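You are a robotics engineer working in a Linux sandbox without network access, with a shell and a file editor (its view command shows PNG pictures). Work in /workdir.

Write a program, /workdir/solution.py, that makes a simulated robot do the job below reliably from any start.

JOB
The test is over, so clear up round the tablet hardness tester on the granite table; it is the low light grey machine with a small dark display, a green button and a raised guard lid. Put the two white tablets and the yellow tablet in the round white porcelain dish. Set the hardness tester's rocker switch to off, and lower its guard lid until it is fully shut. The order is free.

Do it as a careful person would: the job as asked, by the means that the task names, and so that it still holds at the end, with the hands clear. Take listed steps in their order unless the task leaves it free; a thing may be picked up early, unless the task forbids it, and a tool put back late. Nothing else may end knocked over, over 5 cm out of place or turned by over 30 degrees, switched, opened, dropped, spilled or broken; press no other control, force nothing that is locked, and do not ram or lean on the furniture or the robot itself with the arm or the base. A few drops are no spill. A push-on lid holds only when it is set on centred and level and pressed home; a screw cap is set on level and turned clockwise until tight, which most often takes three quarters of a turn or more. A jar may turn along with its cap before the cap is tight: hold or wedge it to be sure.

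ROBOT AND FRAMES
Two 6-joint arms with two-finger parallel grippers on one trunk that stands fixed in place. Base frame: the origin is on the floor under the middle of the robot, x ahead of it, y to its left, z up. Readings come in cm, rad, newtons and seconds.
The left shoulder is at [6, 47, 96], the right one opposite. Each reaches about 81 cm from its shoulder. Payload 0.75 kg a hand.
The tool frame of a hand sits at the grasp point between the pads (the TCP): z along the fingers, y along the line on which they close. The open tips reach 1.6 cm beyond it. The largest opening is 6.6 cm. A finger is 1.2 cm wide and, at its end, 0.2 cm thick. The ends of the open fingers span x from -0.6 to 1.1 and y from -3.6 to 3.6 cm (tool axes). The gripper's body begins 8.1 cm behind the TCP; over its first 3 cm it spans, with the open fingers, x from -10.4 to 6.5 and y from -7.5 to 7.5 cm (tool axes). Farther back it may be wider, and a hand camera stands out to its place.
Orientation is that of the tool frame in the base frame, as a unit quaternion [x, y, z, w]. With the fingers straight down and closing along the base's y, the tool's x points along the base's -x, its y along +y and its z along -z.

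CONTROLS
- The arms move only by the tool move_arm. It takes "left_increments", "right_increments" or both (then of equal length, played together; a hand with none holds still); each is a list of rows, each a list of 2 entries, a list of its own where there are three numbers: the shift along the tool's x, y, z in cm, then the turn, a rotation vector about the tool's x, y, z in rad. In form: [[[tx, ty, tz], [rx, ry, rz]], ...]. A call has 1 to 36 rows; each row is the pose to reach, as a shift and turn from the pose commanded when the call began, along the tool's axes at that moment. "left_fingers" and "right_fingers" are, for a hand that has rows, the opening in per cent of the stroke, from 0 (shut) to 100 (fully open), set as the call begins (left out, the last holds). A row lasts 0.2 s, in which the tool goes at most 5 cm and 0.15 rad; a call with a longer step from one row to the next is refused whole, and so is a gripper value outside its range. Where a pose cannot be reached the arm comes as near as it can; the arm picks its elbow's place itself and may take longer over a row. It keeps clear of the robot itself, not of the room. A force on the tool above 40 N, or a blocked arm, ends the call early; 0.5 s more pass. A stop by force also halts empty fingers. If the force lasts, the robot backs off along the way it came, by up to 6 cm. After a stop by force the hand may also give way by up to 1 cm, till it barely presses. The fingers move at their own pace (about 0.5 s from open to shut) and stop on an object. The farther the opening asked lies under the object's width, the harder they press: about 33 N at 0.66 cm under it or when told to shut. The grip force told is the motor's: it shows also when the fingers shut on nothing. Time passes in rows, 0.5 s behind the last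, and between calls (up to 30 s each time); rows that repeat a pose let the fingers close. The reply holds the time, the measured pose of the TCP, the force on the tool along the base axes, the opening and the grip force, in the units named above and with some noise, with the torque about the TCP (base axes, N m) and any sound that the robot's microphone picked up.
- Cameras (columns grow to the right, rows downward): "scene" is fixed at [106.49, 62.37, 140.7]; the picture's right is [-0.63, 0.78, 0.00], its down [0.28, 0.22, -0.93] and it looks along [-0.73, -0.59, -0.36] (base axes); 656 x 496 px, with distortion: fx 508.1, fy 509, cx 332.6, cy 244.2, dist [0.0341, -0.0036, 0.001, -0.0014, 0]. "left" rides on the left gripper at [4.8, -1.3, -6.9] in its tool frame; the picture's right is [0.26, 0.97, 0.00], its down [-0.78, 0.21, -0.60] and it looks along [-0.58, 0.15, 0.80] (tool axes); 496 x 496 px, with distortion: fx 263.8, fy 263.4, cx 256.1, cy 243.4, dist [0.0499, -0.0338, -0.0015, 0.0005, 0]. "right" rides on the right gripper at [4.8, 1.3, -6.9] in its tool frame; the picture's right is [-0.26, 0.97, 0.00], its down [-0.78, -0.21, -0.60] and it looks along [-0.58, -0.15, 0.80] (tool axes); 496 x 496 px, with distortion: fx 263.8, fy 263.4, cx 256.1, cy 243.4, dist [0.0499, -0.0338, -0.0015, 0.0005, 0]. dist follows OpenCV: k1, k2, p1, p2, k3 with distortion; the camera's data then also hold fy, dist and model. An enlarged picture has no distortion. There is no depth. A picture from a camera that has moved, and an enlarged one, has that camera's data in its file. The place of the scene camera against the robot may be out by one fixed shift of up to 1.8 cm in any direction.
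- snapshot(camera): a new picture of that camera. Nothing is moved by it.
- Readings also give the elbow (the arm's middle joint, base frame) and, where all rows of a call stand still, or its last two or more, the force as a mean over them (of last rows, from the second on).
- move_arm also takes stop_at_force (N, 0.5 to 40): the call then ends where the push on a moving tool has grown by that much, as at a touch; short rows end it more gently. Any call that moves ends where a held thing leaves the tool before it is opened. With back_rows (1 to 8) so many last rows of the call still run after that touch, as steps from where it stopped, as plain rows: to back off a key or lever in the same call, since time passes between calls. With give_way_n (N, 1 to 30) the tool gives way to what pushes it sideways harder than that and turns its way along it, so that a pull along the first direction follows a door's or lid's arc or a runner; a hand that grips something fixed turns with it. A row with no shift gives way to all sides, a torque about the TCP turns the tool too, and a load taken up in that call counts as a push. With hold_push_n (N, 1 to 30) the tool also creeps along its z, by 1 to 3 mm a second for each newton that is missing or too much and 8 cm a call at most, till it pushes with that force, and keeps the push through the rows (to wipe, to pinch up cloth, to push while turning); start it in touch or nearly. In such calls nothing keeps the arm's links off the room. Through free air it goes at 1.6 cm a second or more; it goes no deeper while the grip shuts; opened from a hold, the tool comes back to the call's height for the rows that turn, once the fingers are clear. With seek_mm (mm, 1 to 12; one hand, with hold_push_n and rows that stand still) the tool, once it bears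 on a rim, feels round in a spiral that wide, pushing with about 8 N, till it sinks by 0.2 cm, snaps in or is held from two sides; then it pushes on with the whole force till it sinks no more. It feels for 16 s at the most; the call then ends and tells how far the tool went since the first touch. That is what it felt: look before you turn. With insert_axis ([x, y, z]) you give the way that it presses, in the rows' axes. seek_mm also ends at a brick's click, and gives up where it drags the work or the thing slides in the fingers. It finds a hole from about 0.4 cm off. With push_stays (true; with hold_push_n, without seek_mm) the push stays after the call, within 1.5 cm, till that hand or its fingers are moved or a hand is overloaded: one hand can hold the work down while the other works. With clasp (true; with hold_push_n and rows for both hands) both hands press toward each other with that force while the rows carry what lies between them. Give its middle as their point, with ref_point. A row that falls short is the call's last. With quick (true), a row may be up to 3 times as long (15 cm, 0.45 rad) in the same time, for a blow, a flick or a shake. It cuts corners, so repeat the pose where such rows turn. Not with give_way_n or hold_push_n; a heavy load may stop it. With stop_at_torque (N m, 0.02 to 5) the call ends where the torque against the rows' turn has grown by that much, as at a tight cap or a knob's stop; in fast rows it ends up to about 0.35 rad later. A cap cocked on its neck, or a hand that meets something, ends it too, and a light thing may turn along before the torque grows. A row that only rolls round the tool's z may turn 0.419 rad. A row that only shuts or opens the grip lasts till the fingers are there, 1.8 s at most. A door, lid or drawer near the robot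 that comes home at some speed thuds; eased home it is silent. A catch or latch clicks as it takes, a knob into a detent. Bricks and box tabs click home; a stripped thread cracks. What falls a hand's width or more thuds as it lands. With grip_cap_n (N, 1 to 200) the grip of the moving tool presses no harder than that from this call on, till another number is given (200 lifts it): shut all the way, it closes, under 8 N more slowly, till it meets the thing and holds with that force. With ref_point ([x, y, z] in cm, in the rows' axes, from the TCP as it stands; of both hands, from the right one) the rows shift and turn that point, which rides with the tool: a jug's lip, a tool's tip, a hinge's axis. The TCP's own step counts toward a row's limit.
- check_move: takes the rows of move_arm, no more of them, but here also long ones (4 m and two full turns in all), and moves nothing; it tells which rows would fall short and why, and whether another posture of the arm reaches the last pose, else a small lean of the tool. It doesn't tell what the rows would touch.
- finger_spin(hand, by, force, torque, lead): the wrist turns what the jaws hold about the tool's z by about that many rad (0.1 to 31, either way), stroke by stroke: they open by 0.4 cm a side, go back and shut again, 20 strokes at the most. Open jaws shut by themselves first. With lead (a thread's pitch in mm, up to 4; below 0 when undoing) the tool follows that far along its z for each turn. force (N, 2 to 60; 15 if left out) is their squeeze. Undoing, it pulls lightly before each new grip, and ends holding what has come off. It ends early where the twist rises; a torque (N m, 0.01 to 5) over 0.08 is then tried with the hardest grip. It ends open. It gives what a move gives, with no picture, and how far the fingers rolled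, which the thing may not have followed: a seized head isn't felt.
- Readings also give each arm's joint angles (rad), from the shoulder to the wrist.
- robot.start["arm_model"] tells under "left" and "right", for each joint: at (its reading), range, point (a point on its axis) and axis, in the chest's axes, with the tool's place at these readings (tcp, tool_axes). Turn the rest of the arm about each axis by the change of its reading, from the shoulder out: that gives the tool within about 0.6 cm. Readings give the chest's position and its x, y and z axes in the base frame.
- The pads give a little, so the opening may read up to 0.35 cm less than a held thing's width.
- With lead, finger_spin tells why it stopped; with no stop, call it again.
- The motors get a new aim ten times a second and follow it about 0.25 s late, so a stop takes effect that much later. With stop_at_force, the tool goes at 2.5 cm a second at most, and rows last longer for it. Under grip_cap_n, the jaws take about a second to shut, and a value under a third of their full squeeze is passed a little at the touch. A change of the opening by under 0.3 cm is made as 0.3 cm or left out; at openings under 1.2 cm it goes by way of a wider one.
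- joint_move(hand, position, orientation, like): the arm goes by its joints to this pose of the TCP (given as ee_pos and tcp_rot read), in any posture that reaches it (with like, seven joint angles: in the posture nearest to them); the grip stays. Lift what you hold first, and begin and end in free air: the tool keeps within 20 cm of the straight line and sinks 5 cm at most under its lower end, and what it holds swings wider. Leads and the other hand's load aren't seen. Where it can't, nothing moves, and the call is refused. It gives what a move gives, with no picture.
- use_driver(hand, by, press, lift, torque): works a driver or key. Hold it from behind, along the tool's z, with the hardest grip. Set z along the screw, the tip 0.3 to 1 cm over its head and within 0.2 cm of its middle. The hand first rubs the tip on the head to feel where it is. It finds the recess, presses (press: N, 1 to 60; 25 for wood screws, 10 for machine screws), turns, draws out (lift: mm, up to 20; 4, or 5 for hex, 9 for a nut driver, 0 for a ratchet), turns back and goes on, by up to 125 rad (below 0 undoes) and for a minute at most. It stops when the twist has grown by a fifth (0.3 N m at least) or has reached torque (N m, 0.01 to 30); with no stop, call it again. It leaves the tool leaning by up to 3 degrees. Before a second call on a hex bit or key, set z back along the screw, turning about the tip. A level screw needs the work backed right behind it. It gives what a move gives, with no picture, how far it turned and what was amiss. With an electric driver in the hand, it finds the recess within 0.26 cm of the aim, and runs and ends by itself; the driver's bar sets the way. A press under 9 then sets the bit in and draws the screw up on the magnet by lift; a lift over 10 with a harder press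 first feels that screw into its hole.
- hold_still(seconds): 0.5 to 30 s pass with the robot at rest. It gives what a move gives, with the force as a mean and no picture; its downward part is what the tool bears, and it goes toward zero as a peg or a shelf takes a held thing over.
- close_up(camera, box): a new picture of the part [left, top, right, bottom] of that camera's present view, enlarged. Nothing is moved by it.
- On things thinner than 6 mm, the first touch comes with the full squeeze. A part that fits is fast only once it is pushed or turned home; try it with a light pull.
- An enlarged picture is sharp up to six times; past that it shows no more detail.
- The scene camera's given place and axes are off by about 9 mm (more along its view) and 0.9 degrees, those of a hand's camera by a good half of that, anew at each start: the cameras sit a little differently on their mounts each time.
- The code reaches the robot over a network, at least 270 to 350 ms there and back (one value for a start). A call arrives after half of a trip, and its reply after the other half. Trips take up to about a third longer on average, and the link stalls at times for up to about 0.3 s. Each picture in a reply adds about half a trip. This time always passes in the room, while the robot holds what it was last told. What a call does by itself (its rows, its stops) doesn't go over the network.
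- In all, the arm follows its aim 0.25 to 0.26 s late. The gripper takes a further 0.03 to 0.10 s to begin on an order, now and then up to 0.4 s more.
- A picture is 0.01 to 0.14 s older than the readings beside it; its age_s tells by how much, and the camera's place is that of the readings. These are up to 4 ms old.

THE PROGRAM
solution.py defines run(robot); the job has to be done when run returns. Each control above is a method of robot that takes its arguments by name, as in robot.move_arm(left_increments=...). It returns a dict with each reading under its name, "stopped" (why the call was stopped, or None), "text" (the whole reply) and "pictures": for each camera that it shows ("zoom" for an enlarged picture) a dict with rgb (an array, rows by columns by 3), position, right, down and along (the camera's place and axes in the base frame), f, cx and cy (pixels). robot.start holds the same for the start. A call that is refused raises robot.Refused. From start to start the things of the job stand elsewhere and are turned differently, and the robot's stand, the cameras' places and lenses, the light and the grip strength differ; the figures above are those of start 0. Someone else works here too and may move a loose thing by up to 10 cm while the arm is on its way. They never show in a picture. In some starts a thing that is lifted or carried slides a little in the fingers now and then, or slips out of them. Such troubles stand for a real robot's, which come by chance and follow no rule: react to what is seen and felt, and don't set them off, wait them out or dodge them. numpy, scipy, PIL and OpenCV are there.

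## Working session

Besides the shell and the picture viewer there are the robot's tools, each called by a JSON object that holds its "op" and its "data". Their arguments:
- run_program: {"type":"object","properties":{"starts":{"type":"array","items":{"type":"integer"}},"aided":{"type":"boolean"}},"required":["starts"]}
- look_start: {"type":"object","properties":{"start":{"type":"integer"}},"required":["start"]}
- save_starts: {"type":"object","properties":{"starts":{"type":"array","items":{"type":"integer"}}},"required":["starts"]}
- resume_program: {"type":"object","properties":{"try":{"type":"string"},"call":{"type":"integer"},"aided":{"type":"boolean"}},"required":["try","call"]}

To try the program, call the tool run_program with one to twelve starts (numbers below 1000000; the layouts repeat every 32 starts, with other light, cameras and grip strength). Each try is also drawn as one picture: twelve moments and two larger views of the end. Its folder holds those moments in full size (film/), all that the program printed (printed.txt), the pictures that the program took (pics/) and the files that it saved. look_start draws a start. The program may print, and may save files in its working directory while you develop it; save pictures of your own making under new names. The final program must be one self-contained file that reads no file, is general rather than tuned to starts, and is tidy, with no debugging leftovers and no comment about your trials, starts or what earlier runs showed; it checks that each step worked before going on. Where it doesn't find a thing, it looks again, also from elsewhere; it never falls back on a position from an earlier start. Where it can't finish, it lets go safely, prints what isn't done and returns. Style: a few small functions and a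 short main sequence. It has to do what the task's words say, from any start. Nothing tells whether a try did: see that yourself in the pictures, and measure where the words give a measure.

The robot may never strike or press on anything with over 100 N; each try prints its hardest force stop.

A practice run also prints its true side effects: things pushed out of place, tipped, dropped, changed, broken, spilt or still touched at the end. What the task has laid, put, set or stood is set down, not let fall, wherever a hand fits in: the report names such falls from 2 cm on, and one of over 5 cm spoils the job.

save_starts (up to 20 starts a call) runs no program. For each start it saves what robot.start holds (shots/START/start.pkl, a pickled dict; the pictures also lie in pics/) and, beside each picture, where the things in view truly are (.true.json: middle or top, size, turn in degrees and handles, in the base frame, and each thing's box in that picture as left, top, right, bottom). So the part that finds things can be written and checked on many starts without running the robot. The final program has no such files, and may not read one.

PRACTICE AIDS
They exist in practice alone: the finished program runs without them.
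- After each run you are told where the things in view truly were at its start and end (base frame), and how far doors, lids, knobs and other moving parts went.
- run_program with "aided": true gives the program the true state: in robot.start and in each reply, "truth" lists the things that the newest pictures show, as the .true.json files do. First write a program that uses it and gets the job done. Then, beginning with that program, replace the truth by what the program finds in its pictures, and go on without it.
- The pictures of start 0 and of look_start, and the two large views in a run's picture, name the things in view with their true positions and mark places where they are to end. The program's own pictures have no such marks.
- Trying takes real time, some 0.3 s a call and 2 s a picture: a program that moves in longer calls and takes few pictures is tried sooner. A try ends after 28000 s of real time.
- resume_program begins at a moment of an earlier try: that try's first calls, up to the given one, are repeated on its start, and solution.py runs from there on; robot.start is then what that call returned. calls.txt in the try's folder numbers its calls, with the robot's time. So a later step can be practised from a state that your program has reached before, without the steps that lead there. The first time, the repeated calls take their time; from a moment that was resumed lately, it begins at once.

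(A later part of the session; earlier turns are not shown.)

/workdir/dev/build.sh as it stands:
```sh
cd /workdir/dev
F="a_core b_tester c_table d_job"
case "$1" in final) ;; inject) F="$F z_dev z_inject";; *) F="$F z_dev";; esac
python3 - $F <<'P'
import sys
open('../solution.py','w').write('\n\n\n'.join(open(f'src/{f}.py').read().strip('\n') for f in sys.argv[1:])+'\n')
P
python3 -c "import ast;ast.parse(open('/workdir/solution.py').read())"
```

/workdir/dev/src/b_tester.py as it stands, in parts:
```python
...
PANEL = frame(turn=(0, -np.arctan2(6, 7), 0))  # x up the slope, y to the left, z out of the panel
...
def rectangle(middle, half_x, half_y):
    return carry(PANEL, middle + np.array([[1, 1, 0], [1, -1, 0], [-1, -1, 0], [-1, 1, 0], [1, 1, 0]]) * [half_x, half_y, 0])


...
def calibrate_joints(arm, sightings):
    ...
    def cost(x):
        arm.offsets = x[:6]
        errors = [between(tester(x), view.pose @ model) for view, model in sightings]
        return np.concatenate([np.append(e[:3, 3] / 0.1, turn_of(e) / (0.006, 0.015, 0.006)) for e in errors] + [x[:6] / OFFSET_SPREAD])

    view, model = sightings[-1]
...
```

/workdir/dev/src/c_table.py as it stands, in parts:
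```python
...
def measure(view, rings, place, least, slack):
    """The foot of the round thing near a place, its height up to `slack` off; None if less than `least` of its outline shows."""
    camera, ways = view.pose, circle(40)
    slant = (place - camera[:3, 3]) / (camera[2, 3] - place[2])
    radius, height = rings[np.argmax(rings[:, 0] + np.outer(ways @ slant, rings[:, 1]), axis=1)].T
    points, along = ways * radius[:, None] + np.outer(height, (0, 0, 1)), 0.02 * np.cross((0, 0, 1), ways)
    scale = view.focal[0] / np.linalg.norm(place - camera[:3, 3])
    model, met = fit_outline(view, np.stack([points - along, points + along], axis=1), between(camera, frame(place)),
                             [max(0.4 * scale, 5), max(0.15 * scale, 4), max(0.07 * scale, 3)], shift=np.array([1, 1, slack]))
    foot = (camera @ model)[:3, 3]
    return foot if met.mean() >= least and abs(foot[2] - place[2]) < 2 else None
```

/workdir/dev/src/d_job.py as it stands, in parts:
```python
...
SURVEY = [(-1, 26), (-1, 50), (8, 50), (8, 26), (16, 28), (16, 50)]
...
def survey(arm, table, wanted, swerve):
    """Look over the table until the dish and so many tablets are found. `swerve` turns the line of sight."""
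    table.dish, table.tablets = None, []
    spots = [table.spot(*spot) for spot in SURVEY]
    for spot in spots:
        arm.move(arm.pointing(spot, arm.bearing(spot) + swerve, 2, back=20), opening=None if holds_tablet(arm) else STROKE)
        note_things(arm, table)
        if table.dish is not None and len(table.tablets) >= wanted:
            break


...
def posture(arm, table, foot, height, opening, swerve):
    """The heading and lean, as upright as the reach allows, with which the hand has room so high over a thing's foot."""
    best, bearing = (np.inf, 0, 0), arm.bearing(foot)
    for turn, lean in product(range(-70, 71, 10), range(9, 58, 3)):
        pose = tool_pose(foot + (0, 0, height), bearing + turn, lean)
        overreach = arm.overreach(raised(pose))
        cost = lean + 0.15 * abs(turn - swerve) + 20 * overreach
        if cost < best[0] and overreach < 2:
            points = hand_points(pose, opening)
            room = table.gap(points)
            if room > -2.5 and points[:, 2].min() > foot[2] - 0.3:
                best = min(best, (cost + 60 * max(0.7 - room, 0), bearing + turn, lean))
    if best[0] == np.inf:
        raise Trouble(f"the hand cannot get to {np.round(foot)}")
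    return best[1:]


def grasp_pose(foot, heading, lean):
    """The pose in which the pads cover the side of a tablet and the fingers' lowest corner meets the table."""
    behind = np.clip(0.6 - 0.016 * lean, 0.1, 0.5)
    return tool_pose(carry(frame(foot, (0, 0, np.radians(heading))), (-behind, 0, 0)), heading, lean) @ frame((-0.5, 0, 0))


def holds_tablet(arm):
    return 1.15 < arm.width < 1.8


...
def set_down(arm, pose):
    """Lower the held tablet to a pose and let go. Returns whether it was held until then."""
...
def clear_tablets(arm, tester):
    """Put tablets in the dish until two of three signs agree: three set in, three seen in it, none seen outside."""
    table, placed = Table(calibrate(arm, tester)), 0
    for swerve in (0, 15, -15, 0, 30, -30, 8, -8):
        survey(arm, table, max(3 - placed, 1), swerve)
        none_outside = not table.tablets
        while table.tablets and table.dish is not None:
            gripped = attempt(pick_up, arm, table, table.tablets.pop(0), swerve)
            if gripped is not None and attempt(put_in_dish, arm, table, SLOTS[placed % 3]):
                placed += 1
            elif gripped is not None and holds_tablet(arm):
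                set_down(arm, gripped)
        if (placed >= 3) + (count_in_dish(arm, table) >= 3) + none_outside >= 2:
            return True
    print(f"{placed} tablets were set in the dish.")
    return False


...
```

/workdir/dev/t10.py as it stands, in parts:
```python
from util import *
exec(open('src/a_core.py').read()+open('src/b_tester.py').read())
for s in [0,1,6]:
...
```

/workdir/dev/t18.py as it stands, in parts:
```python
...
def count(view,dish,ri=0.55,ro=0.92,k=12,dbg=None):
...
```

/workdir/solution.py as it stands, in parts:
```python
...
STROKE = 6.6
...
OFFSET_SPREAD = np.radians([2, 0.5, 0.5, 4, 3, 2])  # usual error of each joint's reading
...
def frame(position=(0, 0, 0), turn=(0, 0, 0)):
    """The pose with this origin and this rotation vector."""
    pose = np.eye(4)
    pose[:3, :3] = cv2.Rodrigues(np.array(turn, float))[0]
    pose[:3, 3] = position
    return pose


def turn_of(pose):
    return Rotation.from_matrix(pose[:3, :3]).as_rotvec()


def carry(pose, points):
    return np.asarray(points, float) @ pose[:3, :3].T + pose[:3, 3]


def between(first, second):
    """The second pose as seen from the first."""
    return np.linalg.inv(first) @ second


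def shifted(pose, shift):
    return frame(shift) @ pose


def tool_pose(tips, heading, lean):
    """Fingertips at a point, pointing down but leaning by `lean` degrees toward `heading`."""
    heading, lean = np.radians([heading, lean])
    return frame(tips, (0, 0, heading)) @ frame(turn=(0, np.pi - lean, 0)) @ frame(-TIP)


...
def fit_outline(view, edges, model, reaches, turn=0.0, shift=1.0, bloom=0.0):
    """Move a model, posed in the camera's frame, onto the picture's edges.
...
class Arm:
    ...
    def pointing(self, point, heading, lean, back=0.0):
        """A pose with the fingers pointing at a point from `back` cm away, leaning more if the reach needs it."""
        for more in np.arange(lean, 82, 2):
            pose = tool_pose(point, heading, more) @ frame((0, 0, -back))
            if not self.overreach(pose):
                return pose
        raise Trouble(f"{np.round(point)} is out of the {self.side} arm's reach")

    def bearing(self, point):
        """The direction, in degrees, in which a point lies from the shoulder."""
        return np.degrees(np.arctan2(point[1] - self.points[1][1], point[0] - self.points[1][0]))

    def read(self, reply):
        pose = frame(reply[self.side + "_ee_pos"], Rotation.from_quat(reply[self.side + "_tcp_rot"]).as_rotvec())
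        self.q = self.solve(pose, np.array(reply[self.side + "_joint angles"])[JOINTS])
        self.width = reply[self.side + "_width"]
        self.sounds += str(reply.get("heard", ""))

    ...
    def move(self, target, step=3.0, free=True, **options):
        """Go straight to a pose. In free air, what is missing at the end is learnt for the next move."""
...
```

```bash
cd /workdir/dev; cp -r src src_v2; python3 - <<'E'
def sub(f,a,b):
    s=open('src/'+f).read(); assert s.count(a)==1,(f,a); open('src/'+f,'w').write(s.replace(a,b))
sub('b_tester.py','''    return carry(PANEL, middle + np.array([[1, 1, 0], [1, -1, 0], [-1, -1, 0], [-1, 1, 0], [1, 1, 0]]) * [half_x, half_y, 0])
''','''    corners = np.array([[1, 1, 0], [1, -1, 0], [-1, -1, 0], [-1, 1, 0], [1, 1, 0]])
    return carry(PANEL, middle + corners * [half_x, half_y, 0])
''')
sub('b_tester.py','''        return np.concatenate([np.append(e[:3, 3] / 0.1, turn_of(e) / (0.006, 0.015, 0.006)) for e in errors] + [x[:6] / OFFSET_SPREAD])
''','''        misses = [np.append(error[:3, 3] / 0.1, turn_of(error) / (0.006, 0.015, 0.006)) for error in errors]
        return np.concatenate([*misses, x[:6] / OFFSET_SPREAD])
''')
sub('c_table.py','''    """The foot of the round thing near a place, its height up to `slack` off; None if less than `least` of its outline shows."""
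''','''    """The foot of the round thing near a place, its height up to `slack` off.

    None if less than the share `least` of its outline shows.
    """
''')
sub('c_table.py','''    model, met = fit_outline(view, np.stack([points - along, points + along], axis=1), between(camera, frame(place)),
                             [max(0.4 * scale, 5), max(0.15 * scale, 4), max(0.07 * scale, 3)], shift=np.array([1, 1, slack]))
''','''    edges = np.stack([points - along, points + along], axis=1)
    reaches = [max(0.4 * scale, 5), max(0.15 * scale, 4), max(0.07 * scale, 3)]
    model, met = fit_outline(view, edges, between(camera, frame(place)), reaches, shift=np.array([1, 1, slack]))
''')
sub('d_job.py','''    spots = [table.spot(*spot) for spot in SURVEY]
    for spot in spots:
        arm.move(arm.pointing(spot, arm.bearing(spot) + swerve, 2, back=20), opening=None if holds_tablet(arm) else STROKE)
''','''    for x, y in SURVEY:
        spot, opening = table.spot(x, y), None if holds_tablet(arm) else STROKE
        arm.move(arm.pointing(spot, arm.bearing(spot) + swerve, 2, back=20), opening=opening)
''')
sub('d_job.py','''"""The heading and lean, as upright as the reach allows, with which the hand has room so high over a thing's foot."""''',
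 '''"""The heading and lean, as upright as the reach allows, that give the hand room so high over a thing's foot."""''')
sub('d_job.py','''    return tool_pose(carry(frame(foot, (0, 0, np.radians(heading))), (-behind, 0, 0)), heading, lean) @ frame((-0.5, 0, 0))
''','''    corner = carry(frame(foot, (0, 0, np.radians(heading))), (-behind, 0, 0))
    return tool_pose(corner, heading, lean) @ frame((-0.5, 0, 0))
''')
sub('d_job.py','''                set_down(arm, gripped)
''','''                set_down(arm, shifted(gripped, (0, 0, 0.3)))
''')
E
sh build.sh final; awk 'length>120' ../solution.py; sed -n 685,790p ../solution.py
```

```text
    heading, lean = posture(arm, table, foot, 0.2, OPENING, swerve)
    hover = grasp_pose(foot, heading, lean) @ frame((0, 0, -5.5 / np.cos(np.radians(lean))))
    foot = look_for(arm, TABLET, foot, 0.65, 1) if arm.move(hover, opening=OPENING) else None
    if foot is not None and arm.move(shifted(grasp_pose(foot, heading, lean), (0, 0, 1.5)), step=0.6):
        closer = look_for(arm, TABLET, foot, 0.65, 1)  # glare on the granite may spoil this view
        grasp = grasp_pose(foot if closer is None else closer, heading, lean)
        if arm.move(shifted(grasp, (0, 0, 0.1)), step=0.6, free=False):
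            arm.grip(0, grip_cap_n=12)
    gripped = arm.pose
    rise(arm)
    return gripped if holds_tablet(arm) else None


def set_down(arm, pose):
    """Lower the held tablet to a pose and let go. Returns whether it was held until then."""
    if not (arm.move(raised(pose), step=1.2) and arm.move(pose, step=0.7, free=False) and holds_tablet(arm)):
        rise(arm)
        return False
    arm.grip(RELEASE)
    rise(arm, CARRY_HEIGHT + 1)
    return True


def release_pose(table, slot, heading, lean):
    """The lowest pose over a slot of the dish in which the fingers keep off its rim."""
    place = carry(frame(table.dish, (0, 0, np.radians(heading))), slot)
    poses = [grasp_pose(place + (0, 0, DISH_FLOOR + gap), heading, lean) for gap in np.arange(0.5, 2.5, 0.1)]
    return next((pose for pose in poses if table.dish_gap(hand_points(pose, RELEASE)) > 0.42), poses[-1])


def put_in_dish(arm, table, slot):
    """Carry the held tablet over the dish, look where exactly that stands, and set the tablet in."""
    for swerve in (0, 0, 0, 25, -25, 0):
        if not holds_tablet(arm):
            break
        if table.dish is None:
            survey(arm, table, 0, swerve)
            continue
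        heading, lean = posture(arm, table, table.dish, 2.2, RELEASE, swerve)
        if arm.move(grasp_pose(table.dish + (0, 0, CARRY_HEIGHT), heading, lean), step=1.5):
            table.dish = look_for(arm, DISH, table.dish, 0.35, 0.02)
            if table.dish is not None and set_down(arm, release_pose(table, slot, heading, lean)):
                return True
    return False


def count_in_dish(arm, table):
    """Look into the dish from above and count the tablets there."""
    if table.dish is None:
        return 0
    arm.move(arm.pointing(table.dish, arm.bearing(table.dish), 2, back=13), opening=STROKE)
    dish = look_for(arm, DISH, table.dish, 0.6, 0.1)
    return 0 if dish is None else tablets_in(arm.look_closely(dish, 5), dish)


def clear_tablets(arm, tester):
    """Put tablets in the dish until two of three signs agree: three set in, three seen in it, none seen outside."""
    table, placed = Table(calibrate(arm, tester)), 0
    for swerve in (0, 15, -15, 0, 30, -30, 8, -8):
        survey(arm, table, max(3 - placed, 1), swerve)
        none_outside = not table.tablets
        while table.tablets and table.dish is not None:
            gripped = attempt(pick_up, arm, table, table.tablets.pop(0), swerve)
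            if gripped is not None and attempt(put_in_dish, arm, table, SLOTS[placed % 3]):
                placed += 1
            elif gripped is not None and holds_tablet(arm):
                set_down(arm, shifted(gripped, (0, 0, 0.3)))
        if (placed >= 3) + (count_in_dish(arm, table) >= 3) + none_outside >= 2:
            return True
    print(f"{placed} tablets were set in the dish.")
    return False


# ---------------------------------------------------------------- the job

def attempt(step, arm, *arguments):
    """The result of a step, or None if it cannot go on."""
    try:
        return step(arm, *arguments)
    except (Trouble, arm.robot.Refused) as reason:
        print(f"Cannot {step.__name__.replace('_', ' ')}: {reason}")
        return None


def withdraw(arm):
    if arm.tips[2] < TABLE_Z + 12:
        arm.move(arm.pose @ frame((0, 0, -7)), free=False)
    return arm.move(arm.home) or arm.move(arm.home)


def run(robot):
    left, right = Arm(robot, "left"), Arm(robot, "right")
    tester = attempt(find_tester, right)
    found = tester is not None
    done = {"switch off": found and attempt(switch_off, right, tester),
            "guard lid shut": found and attempt(shut_lid, right, tester),
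            "right hand clear": attempt(withdraw, right),
            "tablets in the dish": found and attempt(clear_tablets, left, tester),
            "left hand clear": attempt(withdraw, left)}
    missing = [part for part, result in done.items() if not result]
    print("Not done or not confirmed: " + ", ".join(missing) if missing else "Done.")
```

{"op": "run_program", "data": {"starts": [96,97,99,100,101,102,103,105,106,107,108,110]}}

```text
start 96: the program ran to its end; ended at 190 s after 100 calls; force stops 0; side effects: none; picture: runs/020_start96/film.png
truly, at the start (base frame, cm): tablet middle [63.3, 21.5, 87.3], turned 173.0 degrees; evaporating dish middle [61.0, 8.0, 88.6], turned -78.0 degrees; tablet middle [51.6, 24.2, 87.3], turned -111.0 degrees; tablet middle [52.9, 30.5, 87.3], turned 100.0 degrees; hardness tester power switch middle [52.6, -30.0, 93.0], turned to 7.0 degrees (shut -7.0, open 7.0); hardness tester guard lid middle [64.4, -18.9, 107.1], turned to 59.7 degrees (shut 0.0, open 100.0); hardness tester jaw middle [62.0, -21.8, 96.8], slid to 0.0 (shut 0.0, open 4.0)
truly, at the end (base frame, cm): tablet middle [61.9, 7.6, 87.7], turned 158.0 degrees; evaporating dish middle [61.0, 8.3, 88.6], turned -80.0 degrees; tablet middle [61.3, 9.2, 87.7], turned -112.0 degrees; tablet middle [60.3, 7.8, 87.7], turned 83.0 degrees; hardness tester power switch middle [52.6, -30.0, 93.0], turned to -7.0 degrees (shut -7.0, open 7.0); hardness tester guard lid middle [60.4, -18.9, 99.8], turned to -0.0 degrees (shut 0.0, open 100.0); hardness tester test button middle [52.5, -25.5, 92.8], slid to -0.0 (shut 0.0, open 0.2)
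truly, parts that move: hardness tester power switch turns from -7 (shut) to 7 (open) degrees: 7 at the start, -7 to 7 on the way, -7 at the end; hardness tester guard lid turns from 0 (shut) to 100 (open) degrees: 59.7 at the start, -0 to 59.7 on the way, -0 at the end; hardness tester jaw slides from 0 (shut) to 40 (open) mm: 0 at the start, 0 to 0 on the way, 0 at the end; hardness tester test button slides from 0 (shut) to 2 (open) mm: -0 at the start, -0 to -0 on the way, -0 at the end; tapped density tester ten taps button slides from 0 (shut) to 2 (open) mm: -0 at the start, -0 to -0 on the way, -0 at the end; tapped density tester long run button slides from 0 (shut) to 2 (open) mm: -0 at the start, -0 to -0 on the way, -0 at the end; tapped density tester on button slides from 0 (shut) to 2 (open) mm: -0 at the start, -0 to -0 on the way, -0 at the end; sieve shaker power switch turns from -7 (shut) to 7 (open) degrees: -7 at the start, -7 to -7 on the way, -7 at the end
Done.

start 97: the program ran to its end; ended at 169 s after 95 calls; force stops 0; side effects: none; picture: runs/020_start97/film.png
truly, at the start (base frame, cm): tablet middle [45.9, 37.5, 87.3], turned -65.0 degrees; evaporating dish middle [52.8, 26.9, 88.6], turned -95.0 degrees; tablet middle [54.7, 46.1, 87.3], turned -167.0 degrees; tablet middle [51.3, 36.0, 87.3], turned 116.0 degrees; hardness tester power switch middle [47.6, -15.0, 93.0], turned to 7.0 degrees (shut -7.0, open 7.0); hardness tester guard lid middle [59.4, -3.9, 107.1], turned to 59.7 degrees (shut 0.0, open 100.0)
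truly, at the end (base frame, cm): tablet middle [52.2, 27.7, 87.7], turned -75.0 degrees; evaporating dish middle [52.5, 26.8, 88.6], turned -98.0 degrees; tablet middle [51.4, 26.4, 88.0], turned 170.0 degrees; tablet middle [53.5, 26.3, 87.7], turned 105.0 degrees; hardness tester power switch middle [47.6, -15.0, 93.0], turned to -7.0 degrees (shut -7.0, open 7.0); hardness tester guard lid middle [55.4, -3.9, 99.8], turned to -0.0 degrees (shut 0.0, open 100.0)
truly, parts that move: hardness tester power switch turns from -7 (shut) to 7 (open) degrees: 7 at the start, -7 to 7 on the way, -7 at the end; hardness tester guard lid turns from 0 (shut) to 100 (open) degrees: 59.7 at the start, -0 to 59.7 on the way, -0 at the end; hardness tester jaw slides from 0 (shut) to 40 (open) mm: 0 at the start, 0 to 0 on the way, 0 at the end; hardness tester test button slides from 0 (shut) to 2 (open) mm: -0 at the start, -0 to -0 on the way, -0 at the end; centrifuge speed knob turns from 0 (shut) to 210 (open) degrees: 0 at the start, 0 to 0 on the way, 0 at the end; sieve shaker power switch turns from -7 (shut) to 7 (open) degrees: -7 at the start, -7 to -7 on the way, -7 at the end; blue pedestal top drawer slides from 0 (shut) to 400 (open) mm: 0 at the start, 0 to 0 on the way, 0 at the end; blue pedestal second drawer slides from 0 (shut) to 400 (open) mm: 0 at the start, 0 to 0 on the way, 0 at the end
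Done.

start 99: the program ran to its end; ended at 178 s after 95 calls; force stops 0; side effects: none; picture: runs/020_start99/film.png
truly, at the start (base frame, cm): tablet middle [56.8, 24.9, 87.3], turned -162.0 degrees; evaporating dish middle [52.0, 15.8, 88.6], turned -113.0 degrees; tablet middle [60.9, 24.4, 87.3], turned 126.0 degrees; tablet middle [50.4, 34.1, 87.3], turned -17.0 degrees; hardness tester power switch middle [47.6, -15.0, 93.0], turned to 7.0 degrees (shut -7.0, open 7.0); hardness tester guard lid middle [59.4, -3.9, 107.1], turned to 59.7 degrees (shut 0.0, open 100.0)
truly, at the end (base frame, cm): tablet middle [51.3, 16.5, 87.7], turned -148.0 degrees; evaporating dish middle [51.6, 15.5, 88.6], turned -107.0 degrees; tablet middle [52.3, 15.2, 87.7], turned 103.0 degrees; tablet middle [50.7, 15.0, 87.7], turned -25.0 degrees; hardness tester power switch middle [47.6, -15.0, 93.0], turned to -7.0 degrees (shut -7.0, open 7.0); hardness tester guard lid middle [55.4, -3.9, 99.8], turned to -0.0 degrees (shut 0.0, open 100.0)
truly, parts that move: hardness tester power switch turns from -7 (shut) to 7 (open) degrees: 7 at the start, -7 to 7 on the way, -7 at the end; hardness tester guard lid turns from 0 (shut) to 100 (open) degrees: 59.7 at the start, -0 to 59.7 on the way, -0 at the end; hardness tester test button slides from 0 (shut) to 2 (open) mm: -0 at the start, -0 to -0 on the way, -0 at the end; hardness tester jaw slides from 0 (shut) to 40 (open) mm: 0 at the start, 0 to 0 on the way, 0 at the end; tapped density tester ten taps button slides from 0 (shut) to 2 (open) mm: -0 at the start, -0 to -0 on the way, -0 at the end; sieve shaker timer knob turns from 0 (shut) to 240 (open) degrees: 0 at the start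, 0 to 0 on the way, 0 at the end; sieve shaker amplitude knob turns from 0 (shut) to 180 (open) degrees: 0 at the start, 0 to 0 on the way, 0 at the end; sieve shaker power switch turns from -7 (shut) to 7 (open) degrees: -7 at the start, -7 to -7 on the way, -7 at the end
Done.

start 100: the program ran to its end; ended at 197 s after 101 calls; force stops 0; side effects: none; picture: runs/020_start100/film.png
truly, at the start (base frame, cm): tablet middle [47.4, 32.9, 87.3], turned -108.0 degrees; evaporating dish middle [48.1, 24.6, 88.6], turned -48.0 degrees; tablet middle [55.9, 45.2, 87.3], turned 34.0 degrees; tablet middle [52.1, 33.8, 87.3], turned 144.0 degrees; hardness tester power switch middle [47.6, -15.0, 93.0], turned to 7.0 degrees (shut -7.0, open 7.0); hardness tester guard lid middle [59.4, -3.9, 107.1], turned to 59.7 degrees (shut 0.0, open 100.0)
truly, at the end (base frame, cm): tablet middle [48.7, 24.5, 87.7], turned -118.0 degrees; evaporating dish middle [47.9, 25.0, 88.6], turned -48.0 degrees; tablet middle [46.8, 24.7, 88.0], turned 5.0 degrees; tablet middle [47.7, 25.9, 87.7], turned 137.0 degrees; hardness tester power switch middle [47.6, -15.0, 93.0], turned to -7.0 degrees (shut -7.0, open 7.0); hardness tester guard lid middle [55.4, -3.9, 99.8], turned to -0.0 degrees (shut 0.0, open 100.0)
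truly, parts that move: hardness tester power switch turns from -7 (shut) to 7 (open) degrees: 7 at the start, -7 to 7 on the way, -7 at the end; hardness tester guard lid turns from 0 (shut) to 100 (open) degrees: 59.7 at the start, -0 to 59.7 on the way, -0 at the end; hardness tester jaw slides from 0 (shut) to 40 (open) mm: 0 at the start, 0 to 0 on the way, 0 at the end; hardness tester test button slides from 0 (shut) to 2 (open) mm: -0 at the start, -0 to -0 on the way, -0 at the end; sieve shaker power switch turns from -7 (shut) to 7 (open) degrees: -7 at the start, -7 to -7 on the way, -7 at the end; centrifuge speed knob turns from 0 (shut) to 210 (open) degrees: 0 at the start, 0 to 0 on the way, 0 at the end; sieve shaker timer knob turns from 0 (shut) to 240 (open) degrees: 0 at the start, 0 to 0 on the way, 0 at the end; blue pedestal top drawer slides from 0 (shut) to 400 (open) mm: 0 at the start, 0 to 0 on the way, 0 at the end
Done.

start 101: the program ran to its end; ended at 187 s after 97 calls; force stops 0; side effects: none; picture: runs/020_start101/film.png
truly, at the start (base frame, cm): tablet middle [50.3, 18.8, 87.3], turned -172.0 degrees; evaporating dish middle [59.4, 24.6, 88.6], turned 8.0 degrees; tablet middle [58.7, 46.4, 87.3], turned -35.0 degrees; tablet middle [45.2, 40.7, 87.3], turned 116.0 degrees; hardness tester power switch middle [47.6, -15.0, 93.0], turned to 7.0 degrees (shut -7.0, open 7.0); hardness tester guard lid middle [59.4, -3.9, 107.1], turned to 59.7 degrees (shut 0.0, open 100.0)
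truly, at the end (base frame, cm): tablet middle [59.9, 24.3, 87.7], turned -161.0 degrees; evaporating dish middle [59.1, 24.6, 88.6], turned 9.0 degrees; tablet middle [58.2, 24.1, 87.7], turned -63.0 degrees; tablet middle [58.7, 25.7, 87.7], turned 106.0 degrees; hardness tester power switch middle [47.6, -15.0, 93.0], turned to -7.0 degrees (shut -7.0, open 7.0); hardness tester guard lid middle [55.4, -3.9, 99.8], turned to -0.0 degrees (shut 0.0, open 100.0)
truly, parts that move: hardness tester power switch turns from -7 (shut) to 7 (open) degrees: 7 at the start, -7 to 7 on the way, -7 at the end; hardness tester guard lid turns from 0 (shut) to 100 (open) degrees: 59.7 at the start, -0 to 59.7 on the way, -0 at the end; hardness tester jaw slides from 0 (shut) to 40 (open) mm: 0 at the start, 0 to 0 on the way, 0 at the end; hardness tester test button slides from 0 (shut) to 2 (open) mm: -0 at the start, -0 to -0 on the way, -0 at the end; tapped density tester ten taps button slides from 0 (shut) to 2 (open) mm: -0 at the start, -0 to -0 on the way, -0 at the end; centrifuge speed knob turns from 0 (shut) to 210 (open) degrees: 0 at the start, 0 to 0 on the way, 0 at the end; sieve shaker timer knob turns from 0 (shut) to 240 (open) degrees: 0 at the start, 0 to 0 on the way, 0 at the end; sieve shaker amplitude knob turns from 0 (shut) to 180 (open) degrees: 0 at the start, 0 to 0 on the way, 0 at the end
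Done.

start 102: the program ran to its end; ended at 165 s after 91 calls; force stops 0; side effects: none; picture: runs/020_start102/film.png
truly, at the start (base frame, cm): tablet middle [57.3, 32.3, 87.3], turned -61.0 degrees; evaporating dish middle [66.0, 24.2, 88.6], turned 83.0 degrees; tablet middle [62.2, 36.5, 87.3], turned 14.0 degrees; tablet middle [47.0, 27.9, 87.3], turned -45.0 degrees; hardness tester power switch middle [47.6, -15.0, 93.0], turned to 7.0 degrees (shut -7.0, open 7.0); hardness tester guard lid middle [59.4, -3.9, 107.1], turned to 59.7 degrees (shut 0.0, open 100.0)
truly, at the end (base frame, cm): tablet middle [65.7, 25.3, 87.7], turned -78.0 degrees; evaporating dish middle [65.7, 24.3, 88.6], turned 81.0 degrees; tablet middle [66.6, 24.0, 87.7], turned -9.0 degrees; tablet middle [65.0, 23.7, 87.7], turned -42.0 degrees; hardness tester power switch middle [47.6, -15.0, 93.0], turned to -7.0 degrees (shut -7.0, open 7.0); hardness tester guard lid middle [55.4, -3.9, 99.8], turned to -0.0 degrees (shut 0.0, open 100.0)
truly, parts that move: hardness tester power switch turns from -7 (shut) to 7 (open) degrees: 7 at the start, -7 to 7 on the way, -7 at the end; hardness tester guard lid turns from 0 (shut) to 100 (open) degrees: 59.7 at the start, -0 to 59.7 on the way, -0 at the end; hardness tester test button slides from 0 (shut) to 2 (open) mm: -0 at the start, -0 to -0 on the way, -0 at the end; hardness tester jaw slides from 0 (shut) to 40 (open) mm: 0 at the start, 0 to 0 on the way, 0 at the end; sieve shaker power switch turns from -7 (shut) to 7 (open) degrees: -7 at the start, -7 to -7 on the way, -7 at the end; sieve shaker amplitude knob turns from 0 (shut) to 180 (open) degrees: 0 at the start, 0 to 0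 on the way, 0 at the end
Done.

start 103: the program ran to its end; ended at 170 s after 91 calls; force stops 0; side effects: none; picture: runs/020_start103/film.png
truly, at the start (base frame, cm): tablet middle [50.5, 31.7, 87.3], turned 19.0 degrees; evaporating dish middle [58.9, 31.3, 88.6], turned 121.0 degrees; tablet middle [54.0, 40.3, 87.3], turned -82.0 degrees; tablet middle [49.0, 39.5, 87.3], turned -153.0 degrees; hardness tester power switch middle [47.6, -15.0, 93.0], turned to 7.0 degrees (shut -7.0, open 7.0); hardness tester guard lid middle [59.4, -3.9, 107.1], turned to 59.7 degrees (shut 0.0, open 100.0)
truly, at the end (base frame, cm): tablet middle [59.6, 31.1, 87.7], turned 31.0 degrees; evaporating dish middle [58.6, 31.3, 88.6], turned 121.0 degrees; tablet middle [58.2, 32.2, 87.7], turned -80.0 degrees; tablet middle [57.9, 30.6, 87.7], turned -148.0 degrees; hardness tester power switch middle [47.6, -15.0, 93.0], turned to -7.0 degrees (shut -7.0, open 7.0); hardness tester guard lid middle [55.4, -3.9, 99.8], turned to -0.0 degrees (shut 0.0, open 100.0)
truly, parts that move: hardness tester power switch turns from -7 (shut) to 7 (open) degrees: 7 at the start, -7 to 7 on the way, -7 at the end; hardness tester guard lid turns from 0 (shut) to 100 (open) degrees: 59.7 at the start, -0 to 59.7 on the way, -0 at the end; hardness tester test button slides from 0 (shut) to 2 (open) mm: -0 at the start, -0 to -0 on the way, -0 at the end; hardness tester jaw slides from 0 (shut) to 40 (open) mm: 0 at the start, 0 to 0 on the way, 0 at the end; tapped density tester ten taps button slides from 0 (shut) to 2 (open) mm: -0 at the start, -0 to -0 on the way, -0 at the end; tapped density tester long run button slides from 0 (shut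) to 2 (open) mm: -0 at the start, -0 to -0 on the way, -0 at the end; tapped density tester on button slides from 0 (shut) to 2 (open) mm: -0 at the start, -0 to -0 on the way, -0 at the end; sieve shaker timer knob turns from 0 (shut) to 240 (open) degrees: 0 at the start, 0 to 0 on the way, 0 at the end
Done.

start 105: the program ran to its end; ended at 179 s after 93 calls; force stops 0; side effects: none; picture: runs/020_start105/film.png
truly, at the start (base frame, cm): tablet middle [59.9, 24.9, 87.3], turned -140.0 degrees; evaporating dish middle [48.5, 20.3, 88.6], turned -162.0 degrees; tablet middle [56.9, 33.5, 87.3], turned -168.0 degrees; tablet middle [54.6, 43.7, 87.3], turned 85.0 degrees; hardness tester power switch middle [47.6, -15.0, 93.0], turned to 7.0 degrees (shut -7.0, open 7.0); hardness tester guard lid middle [59.4, -3.9, 107.1], turned to 59.7 degrees (shut 0.0, open 100.0)
truly, at the end (base frame, cm): tablet middle [49.0, 20.1, 87.7], turned -172.0 degrees; evaporating dish middle [48.5, 20.7, 88.6], turned -166.0 degrees; tablet middle [48.3, 21.5, 87.7], turned 172.0 degrees; tablet middle [47.4, 20.4, 88.0], turned 57.0 degrees; hardness tester power switch middle [47.6, -15.0, 93.0], turned to -7.0 degrees (shut -7.0, open 7.0); hardness tester guard lid middle [55.4, -3.9, 99.8], turned to -0.0 degrees (shut 0.0, open 100.0)
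truly, parts that move: hardness tester power switch turns from -7 (shut) to 7 (open) degrees: 7 at the start, -7 to 7 on the way, -7 at the end; hardness tester guard lid turns from 0 (shut) to 100 (open) degrees: 59.7 at the start, -0 to 59.7 on the way, -0 at the end; hardness tester test button slides from 0 (shut) to 2 (open) mm: -0 at the start, -0 to -0 on the way, -0 at the end; hardness tester jaw slides from 0 (shut) to 40 (open) mm: 0 at the start, 0 to 0 on the way, 0 at the end; centrifuge speed knob turns from 0 (shut) to 210 (open) degrees: 0 at the start, 0 to 0 on the way, 0 at the end; sieve shaker timer knob turns from 0 (shut) to 240 (open) degrees: 0 at the start, 0 to 0 on the way, 0 at the end; blue pedestal top drawer slides from 0 (shut) to 400 (open) mm: 0 at the start, 0 to 0 on the way, 0 at the end; sieve shaker power switch turns from -7 (shut) to 7 (open) degrees: -7 at the start, -7 to -7 on the way, -7 at the end
Done.

start 106: the program ran to its end; ended at 169 s after 93 calls; force stops 0; side effects: none; picture: runs/020_start106/film.png
truly, at the start (base frame, cm): tablet middle [52.9, 33.6, 87.3], turned 101.0 degrees; evaporating dish middle [48.7, 25.3, 88.6], turned -2.0 degrees; tablet middle [45.0, 41.4, 87.3], turned 29.0 degrees; tablet middle [60.7, 28.0, 87.3], turned 30.0 degrees; hardness tester power switch middle [47.6, -15.0, 93.0], turned to 7.0 degrees (shut -7.0, open 7.0); hardness tester guard lid middle [59.4, -3.9, 107.1], turned to 59.7 degrees (shut 0.0, open 100.0)
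truly, at the end (base frame, cm): tablet middle [49.4, 25.2, 87.7], turned 77.0 degrees; evaporating dish middle [48.6, 25.4, 88.6], turned -2.0 degrees; tablet middle [47.7, 25.0, 88.0], turned 6.0 degrees; tablet middle [48.4, 26.4, 87.7], turned 7.0 degrees; hardness tester power switch middle [47.6, -15.0, 93.0], turned to -7.0 degrees (shut -7.0, open 7.0); hardness tester guard lid middle [55.4, -3.9, 99.8], turned to -0.0 degrees (shut 0.0, open 100.0)
truly, parts that move: hardness tester power switch turns from -7 (shut) to 7 (open) degrees: 7 at the start, -7 to 7 on the way, -7 at the end; hardness tester guard lid turns from 0 (shut) to 100 (open) degrees: 59.7 at the start, -0 to 59.7 on the way, -0 at the end; hardness tester test button slides from 0 (shut) to 2 (open) mm: -0 at the start, -0 to -0 on the way, -0 at the end; hardness tester jaw slides from 0 (shut) to 40 (open) mm: 0 at the start, 0 to 0 on the way, 0 at the end; sieve shaker power switch turns from -7 (shut) to 7 (open) degrees: -7 at the start, -7 to -7 on the way, -7 at the end; centrifuge speed knob turns from 0 (shut) to 210 (open) degrees: 0 at the start, 0 to 0 on the way, 0 at the end; sieve shaker timer knob turns from 0 (shut) to 240 (open) degrees: 0 at the start, 0 to 0 on the way, 0 at the end; blue pedestal top drawer slides from 0 (shut) to 400 (open) mm: 0 at the start, 0 to 0 on the way, 0 at the end
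Done.

start 107: the program ran to its end; ended at 175 s after 93 calls; force stops 0; side effects: none; picture: runs/020_start107/film.png
truly, at the start (base frame, cm): tablet middle [46.5, 36.5, 87.3], turned 146.0 degrees; evaporating dish middle [50.3, 20.2, 88.6], turned -120.0 degrees; tablet middle [51.1, 43.3, 87.3], turned -174.0 degrees; tablet middle [60.8, 42.2, 87.3], turned -94.0 degrees; hardness tester power switch middle [47.6, -15.0, 93.0], turned to 7.0 degrees (shut -7.0, open 7.0); hardness tester guard lid middle [59.4, -3.9, 107.1], turned to 59.7 degrees (shut 0.0, open 100.0)
truly, at the end (base frame, cm): tablet middle [51.0, 20.0, 87.7], turned 127.0 degrees; evaporating dish middle [50.2, 20.5, 88.6], turned -123.0 degrees; tablet middle [49.2, 20.1, 88.0], turned 163.0 degrees; tablet middle [50.0, 21.4, 87.7], turned -120.0 degrees; hardness tester power switch middle [47.6, -15.0, 93.0], turned to -7.0 degrees (shut -7.0, open 7.0); hardness tester guard lid middle [55.4, -3.9, 99.8], turned to -0.0 degrees (shut 0.0, open 100.0)
truly, parts that move: hardness tester power switch turns from -7 (shut) to 7 (open) degrees: 7 at the start, -7 to 7 on the way, -7 at the end; hardness tester guard lid turns from 0 (shut) to 100 (open) degrees: 59.7 at the start, -0 to 59.7 on the way, -0 at the end; hardness tester jaw slides from 0 (shut) to 40 (open) mm: 0 at the start, 0 to 0 on the way, 0 at the end; hardness tester test button slides from 0 (shut) to 2 (open) mm: -0 at the start, -0 to -0 on the way, -0 at the end; centrifuge speed knob turns from 0 (shut) to 210 (open) degrees: 0 at the start, 0 to 0 on the way, 0 at the end; blue pedestal top drawer slides from 0 (shut) to 400 (open) mm: 0 at the start, 0 to 0 on the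 way, 0 at the end; sieve shaker power switch turns from -7 (shut) to 7 (open) degrees: -7 at the start, -7 to -7 on the way, -7 at the end; sieve shaker timer knob turns from 0 (shut) to 240 (open) degrees: 0 at the start, 0 to 0 on the way, 0 at the end
Done.

start 108: the program ran to its end; ended at 185 s after 99 calls; force stops 0; side effects: none; picture: runs/020_start108/film.png
truly, at the start (base frame, cm): tablet middle [66.5, 25.9, 87.3], turned 0.0 degrees; evaporating dish middle [59.0, 14.8, 88.6], turned 120.0 degrees; tablet middle [53.4, 38.1, 87.3], turned 79.0 degrees; tablet middle [56.5, 42.2, 87.3], turned 168.0 degrees; hardness tester power switch middle [52.6, -20.0, 93.0], turned to 7.0 degrees (shut -7.0, open 7.0); hardness tester guard lid middle [64.4, -8.9, 107.1], turned to 59.7 degrees (shut 0.0, open 100.0); hardness tester test button middle [52.5, -15.5, 92.8], slid to -0.0 (shut 0.0, open 0.2)
truly, at the end (base frame, cm): tablet middle [57.8, 15.0, 88.0], turned -27.0 degrees; evaporating dish middle [58.9, 15.3, 88.6], turned 119.0 degrees; tablet middle [59.7, 14.6, 87.7], turned 60.0 degrees; tablet middle [58.7, 16.2, 87.7], turned 138.0 degrees; hardness tester power switch middle [52.6, -20.0, 93.0], turned to -7.0 degrees (shut -7.0, open 7.0); hardness tester guard lid middle [60.4, -8.9, 99.8], turned to -0.0 degrees (shut 0.0, open 100.0)
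truly, parts that move: hardness tester power switch turns from -7 (shut) to 7 (open) degrees: 7 at the start, -7 to 7 on the way, -7 at the end; hardness tester guard lid turns from 0 (shut) to 100 (open) degrees: 59.7 at the start, -0 to 59.7 on the way, -0 at the end; hardness tester test button slides from 0 (shut) to 2 (open) mm: -0 at the start, -0 to -0 on the way, -0 at the end; hardness tester jaw slides from 0 (shut) to 40 (open) mm: 0 at the start, 0 to 0 on the way, 0 at the end; tapped density tester ten taps button slides from 0 (shut) to 2 (open) mm: -0 at the start, -0 to -0 on the way, -0 at the end; centrifuge speed knob turns from 0 (shut) to 210 (open) degrees: 0 at the start, 0 to 0 on the way, 0 at the end; sieve shaker power switch turns from -7 (shut) to 7 (open) degrees: -7 at the start, -7 to -7 on the way, -7 at the end; blue pedestal top drawer slides from 0 (shut) to 400 (open) mm: 0 at the start, 0 to 0 on the way, 0 at the end
Done.

start 110: the program ran to its end; ended at 197 s after 105 calls; force stops 0; side effects: none; picture: runs/020_start110/film.png
truly, at the start (base frame, cm): tablet middle [45.1, 30.8, 87.3], turned 102.0 degrees; evaporating dish middle [47.2, 17.8, 88.6], turned -173.0 degrees; tablet middle [56.2, 25.3, 87.3], turned 75.0 degrees; tablet middle [45.5, 40.0, 87.3], turned 91.0 degrees; hardness tester power switch middle [47.6, -15.0, 93.0], turned to 7.0 degrees (shut -7.0, open 7.0); hardness tester guard lid middle [59.4, -3.9, 107.1], turned to 59.7 degrees (shut 0.0, open 100.0)
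truly, at the end (base frame, cm): tablet middle [47.0, 18.9, 87.7], turned 90.0 degrees; evaporating dish middle [47.2, 18.0, 88.6], turned -174.0 degrees; tablet middle [47.7, 17.5, 87.7], turned 65.0 degrees; tablet middle [46.1, 17.8, 88.0], turned 68.0 degrees; hardness tester power switch middle [47.6, -15.0, 93.0], turned to -7.0 degrees (shut -7.0, open 7.0); hardness tester guard lid middle [55.4, -3.9, 99.8], turned to -0.0 degrees (shut 0.0, open 100.0)
truly, parts that move: hardness tester power switch turns from -7 (shut) to 7 (open) degrees: 7 at the start, -7 to 7 on the way, -7 at the end; hardness tester guard lid turns from 0 (shut) to 100 (open) degrees: 59.7 at the start, -0 to 59.7 on the way, -0 at the end; hardness tester jaw slides from 0 (shut) to 40 (open) mm: 0 at the start, 0 to 0 on the way, 0 at the end; hardness tester test button slides from 0 (shut) to 2 (open) mm: -0 at the start, -0 to -0 on the way, -0 at the end; tapped density tester ten taps button slides from 0 (shut) to 2 (open) mm: -0 at the start, -0 to -0 on the way, -0 at the end; sieve shaker amplitude knob turns from 0 (shut) to 180 (open) degrees: 0 at the start, 0 to 0 on the way, 0 at the end; centrifuge speed knob turns from 0 (shut) to 210 (open) degrees: 0 at the start, 0 to 0 on the way, 0 at the end; sieve shaker timer knob turns from 0 (shut) to 240 (open) degrees: 0 at the start, 0 to 0 on the way, 0 at the end
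Done.
```

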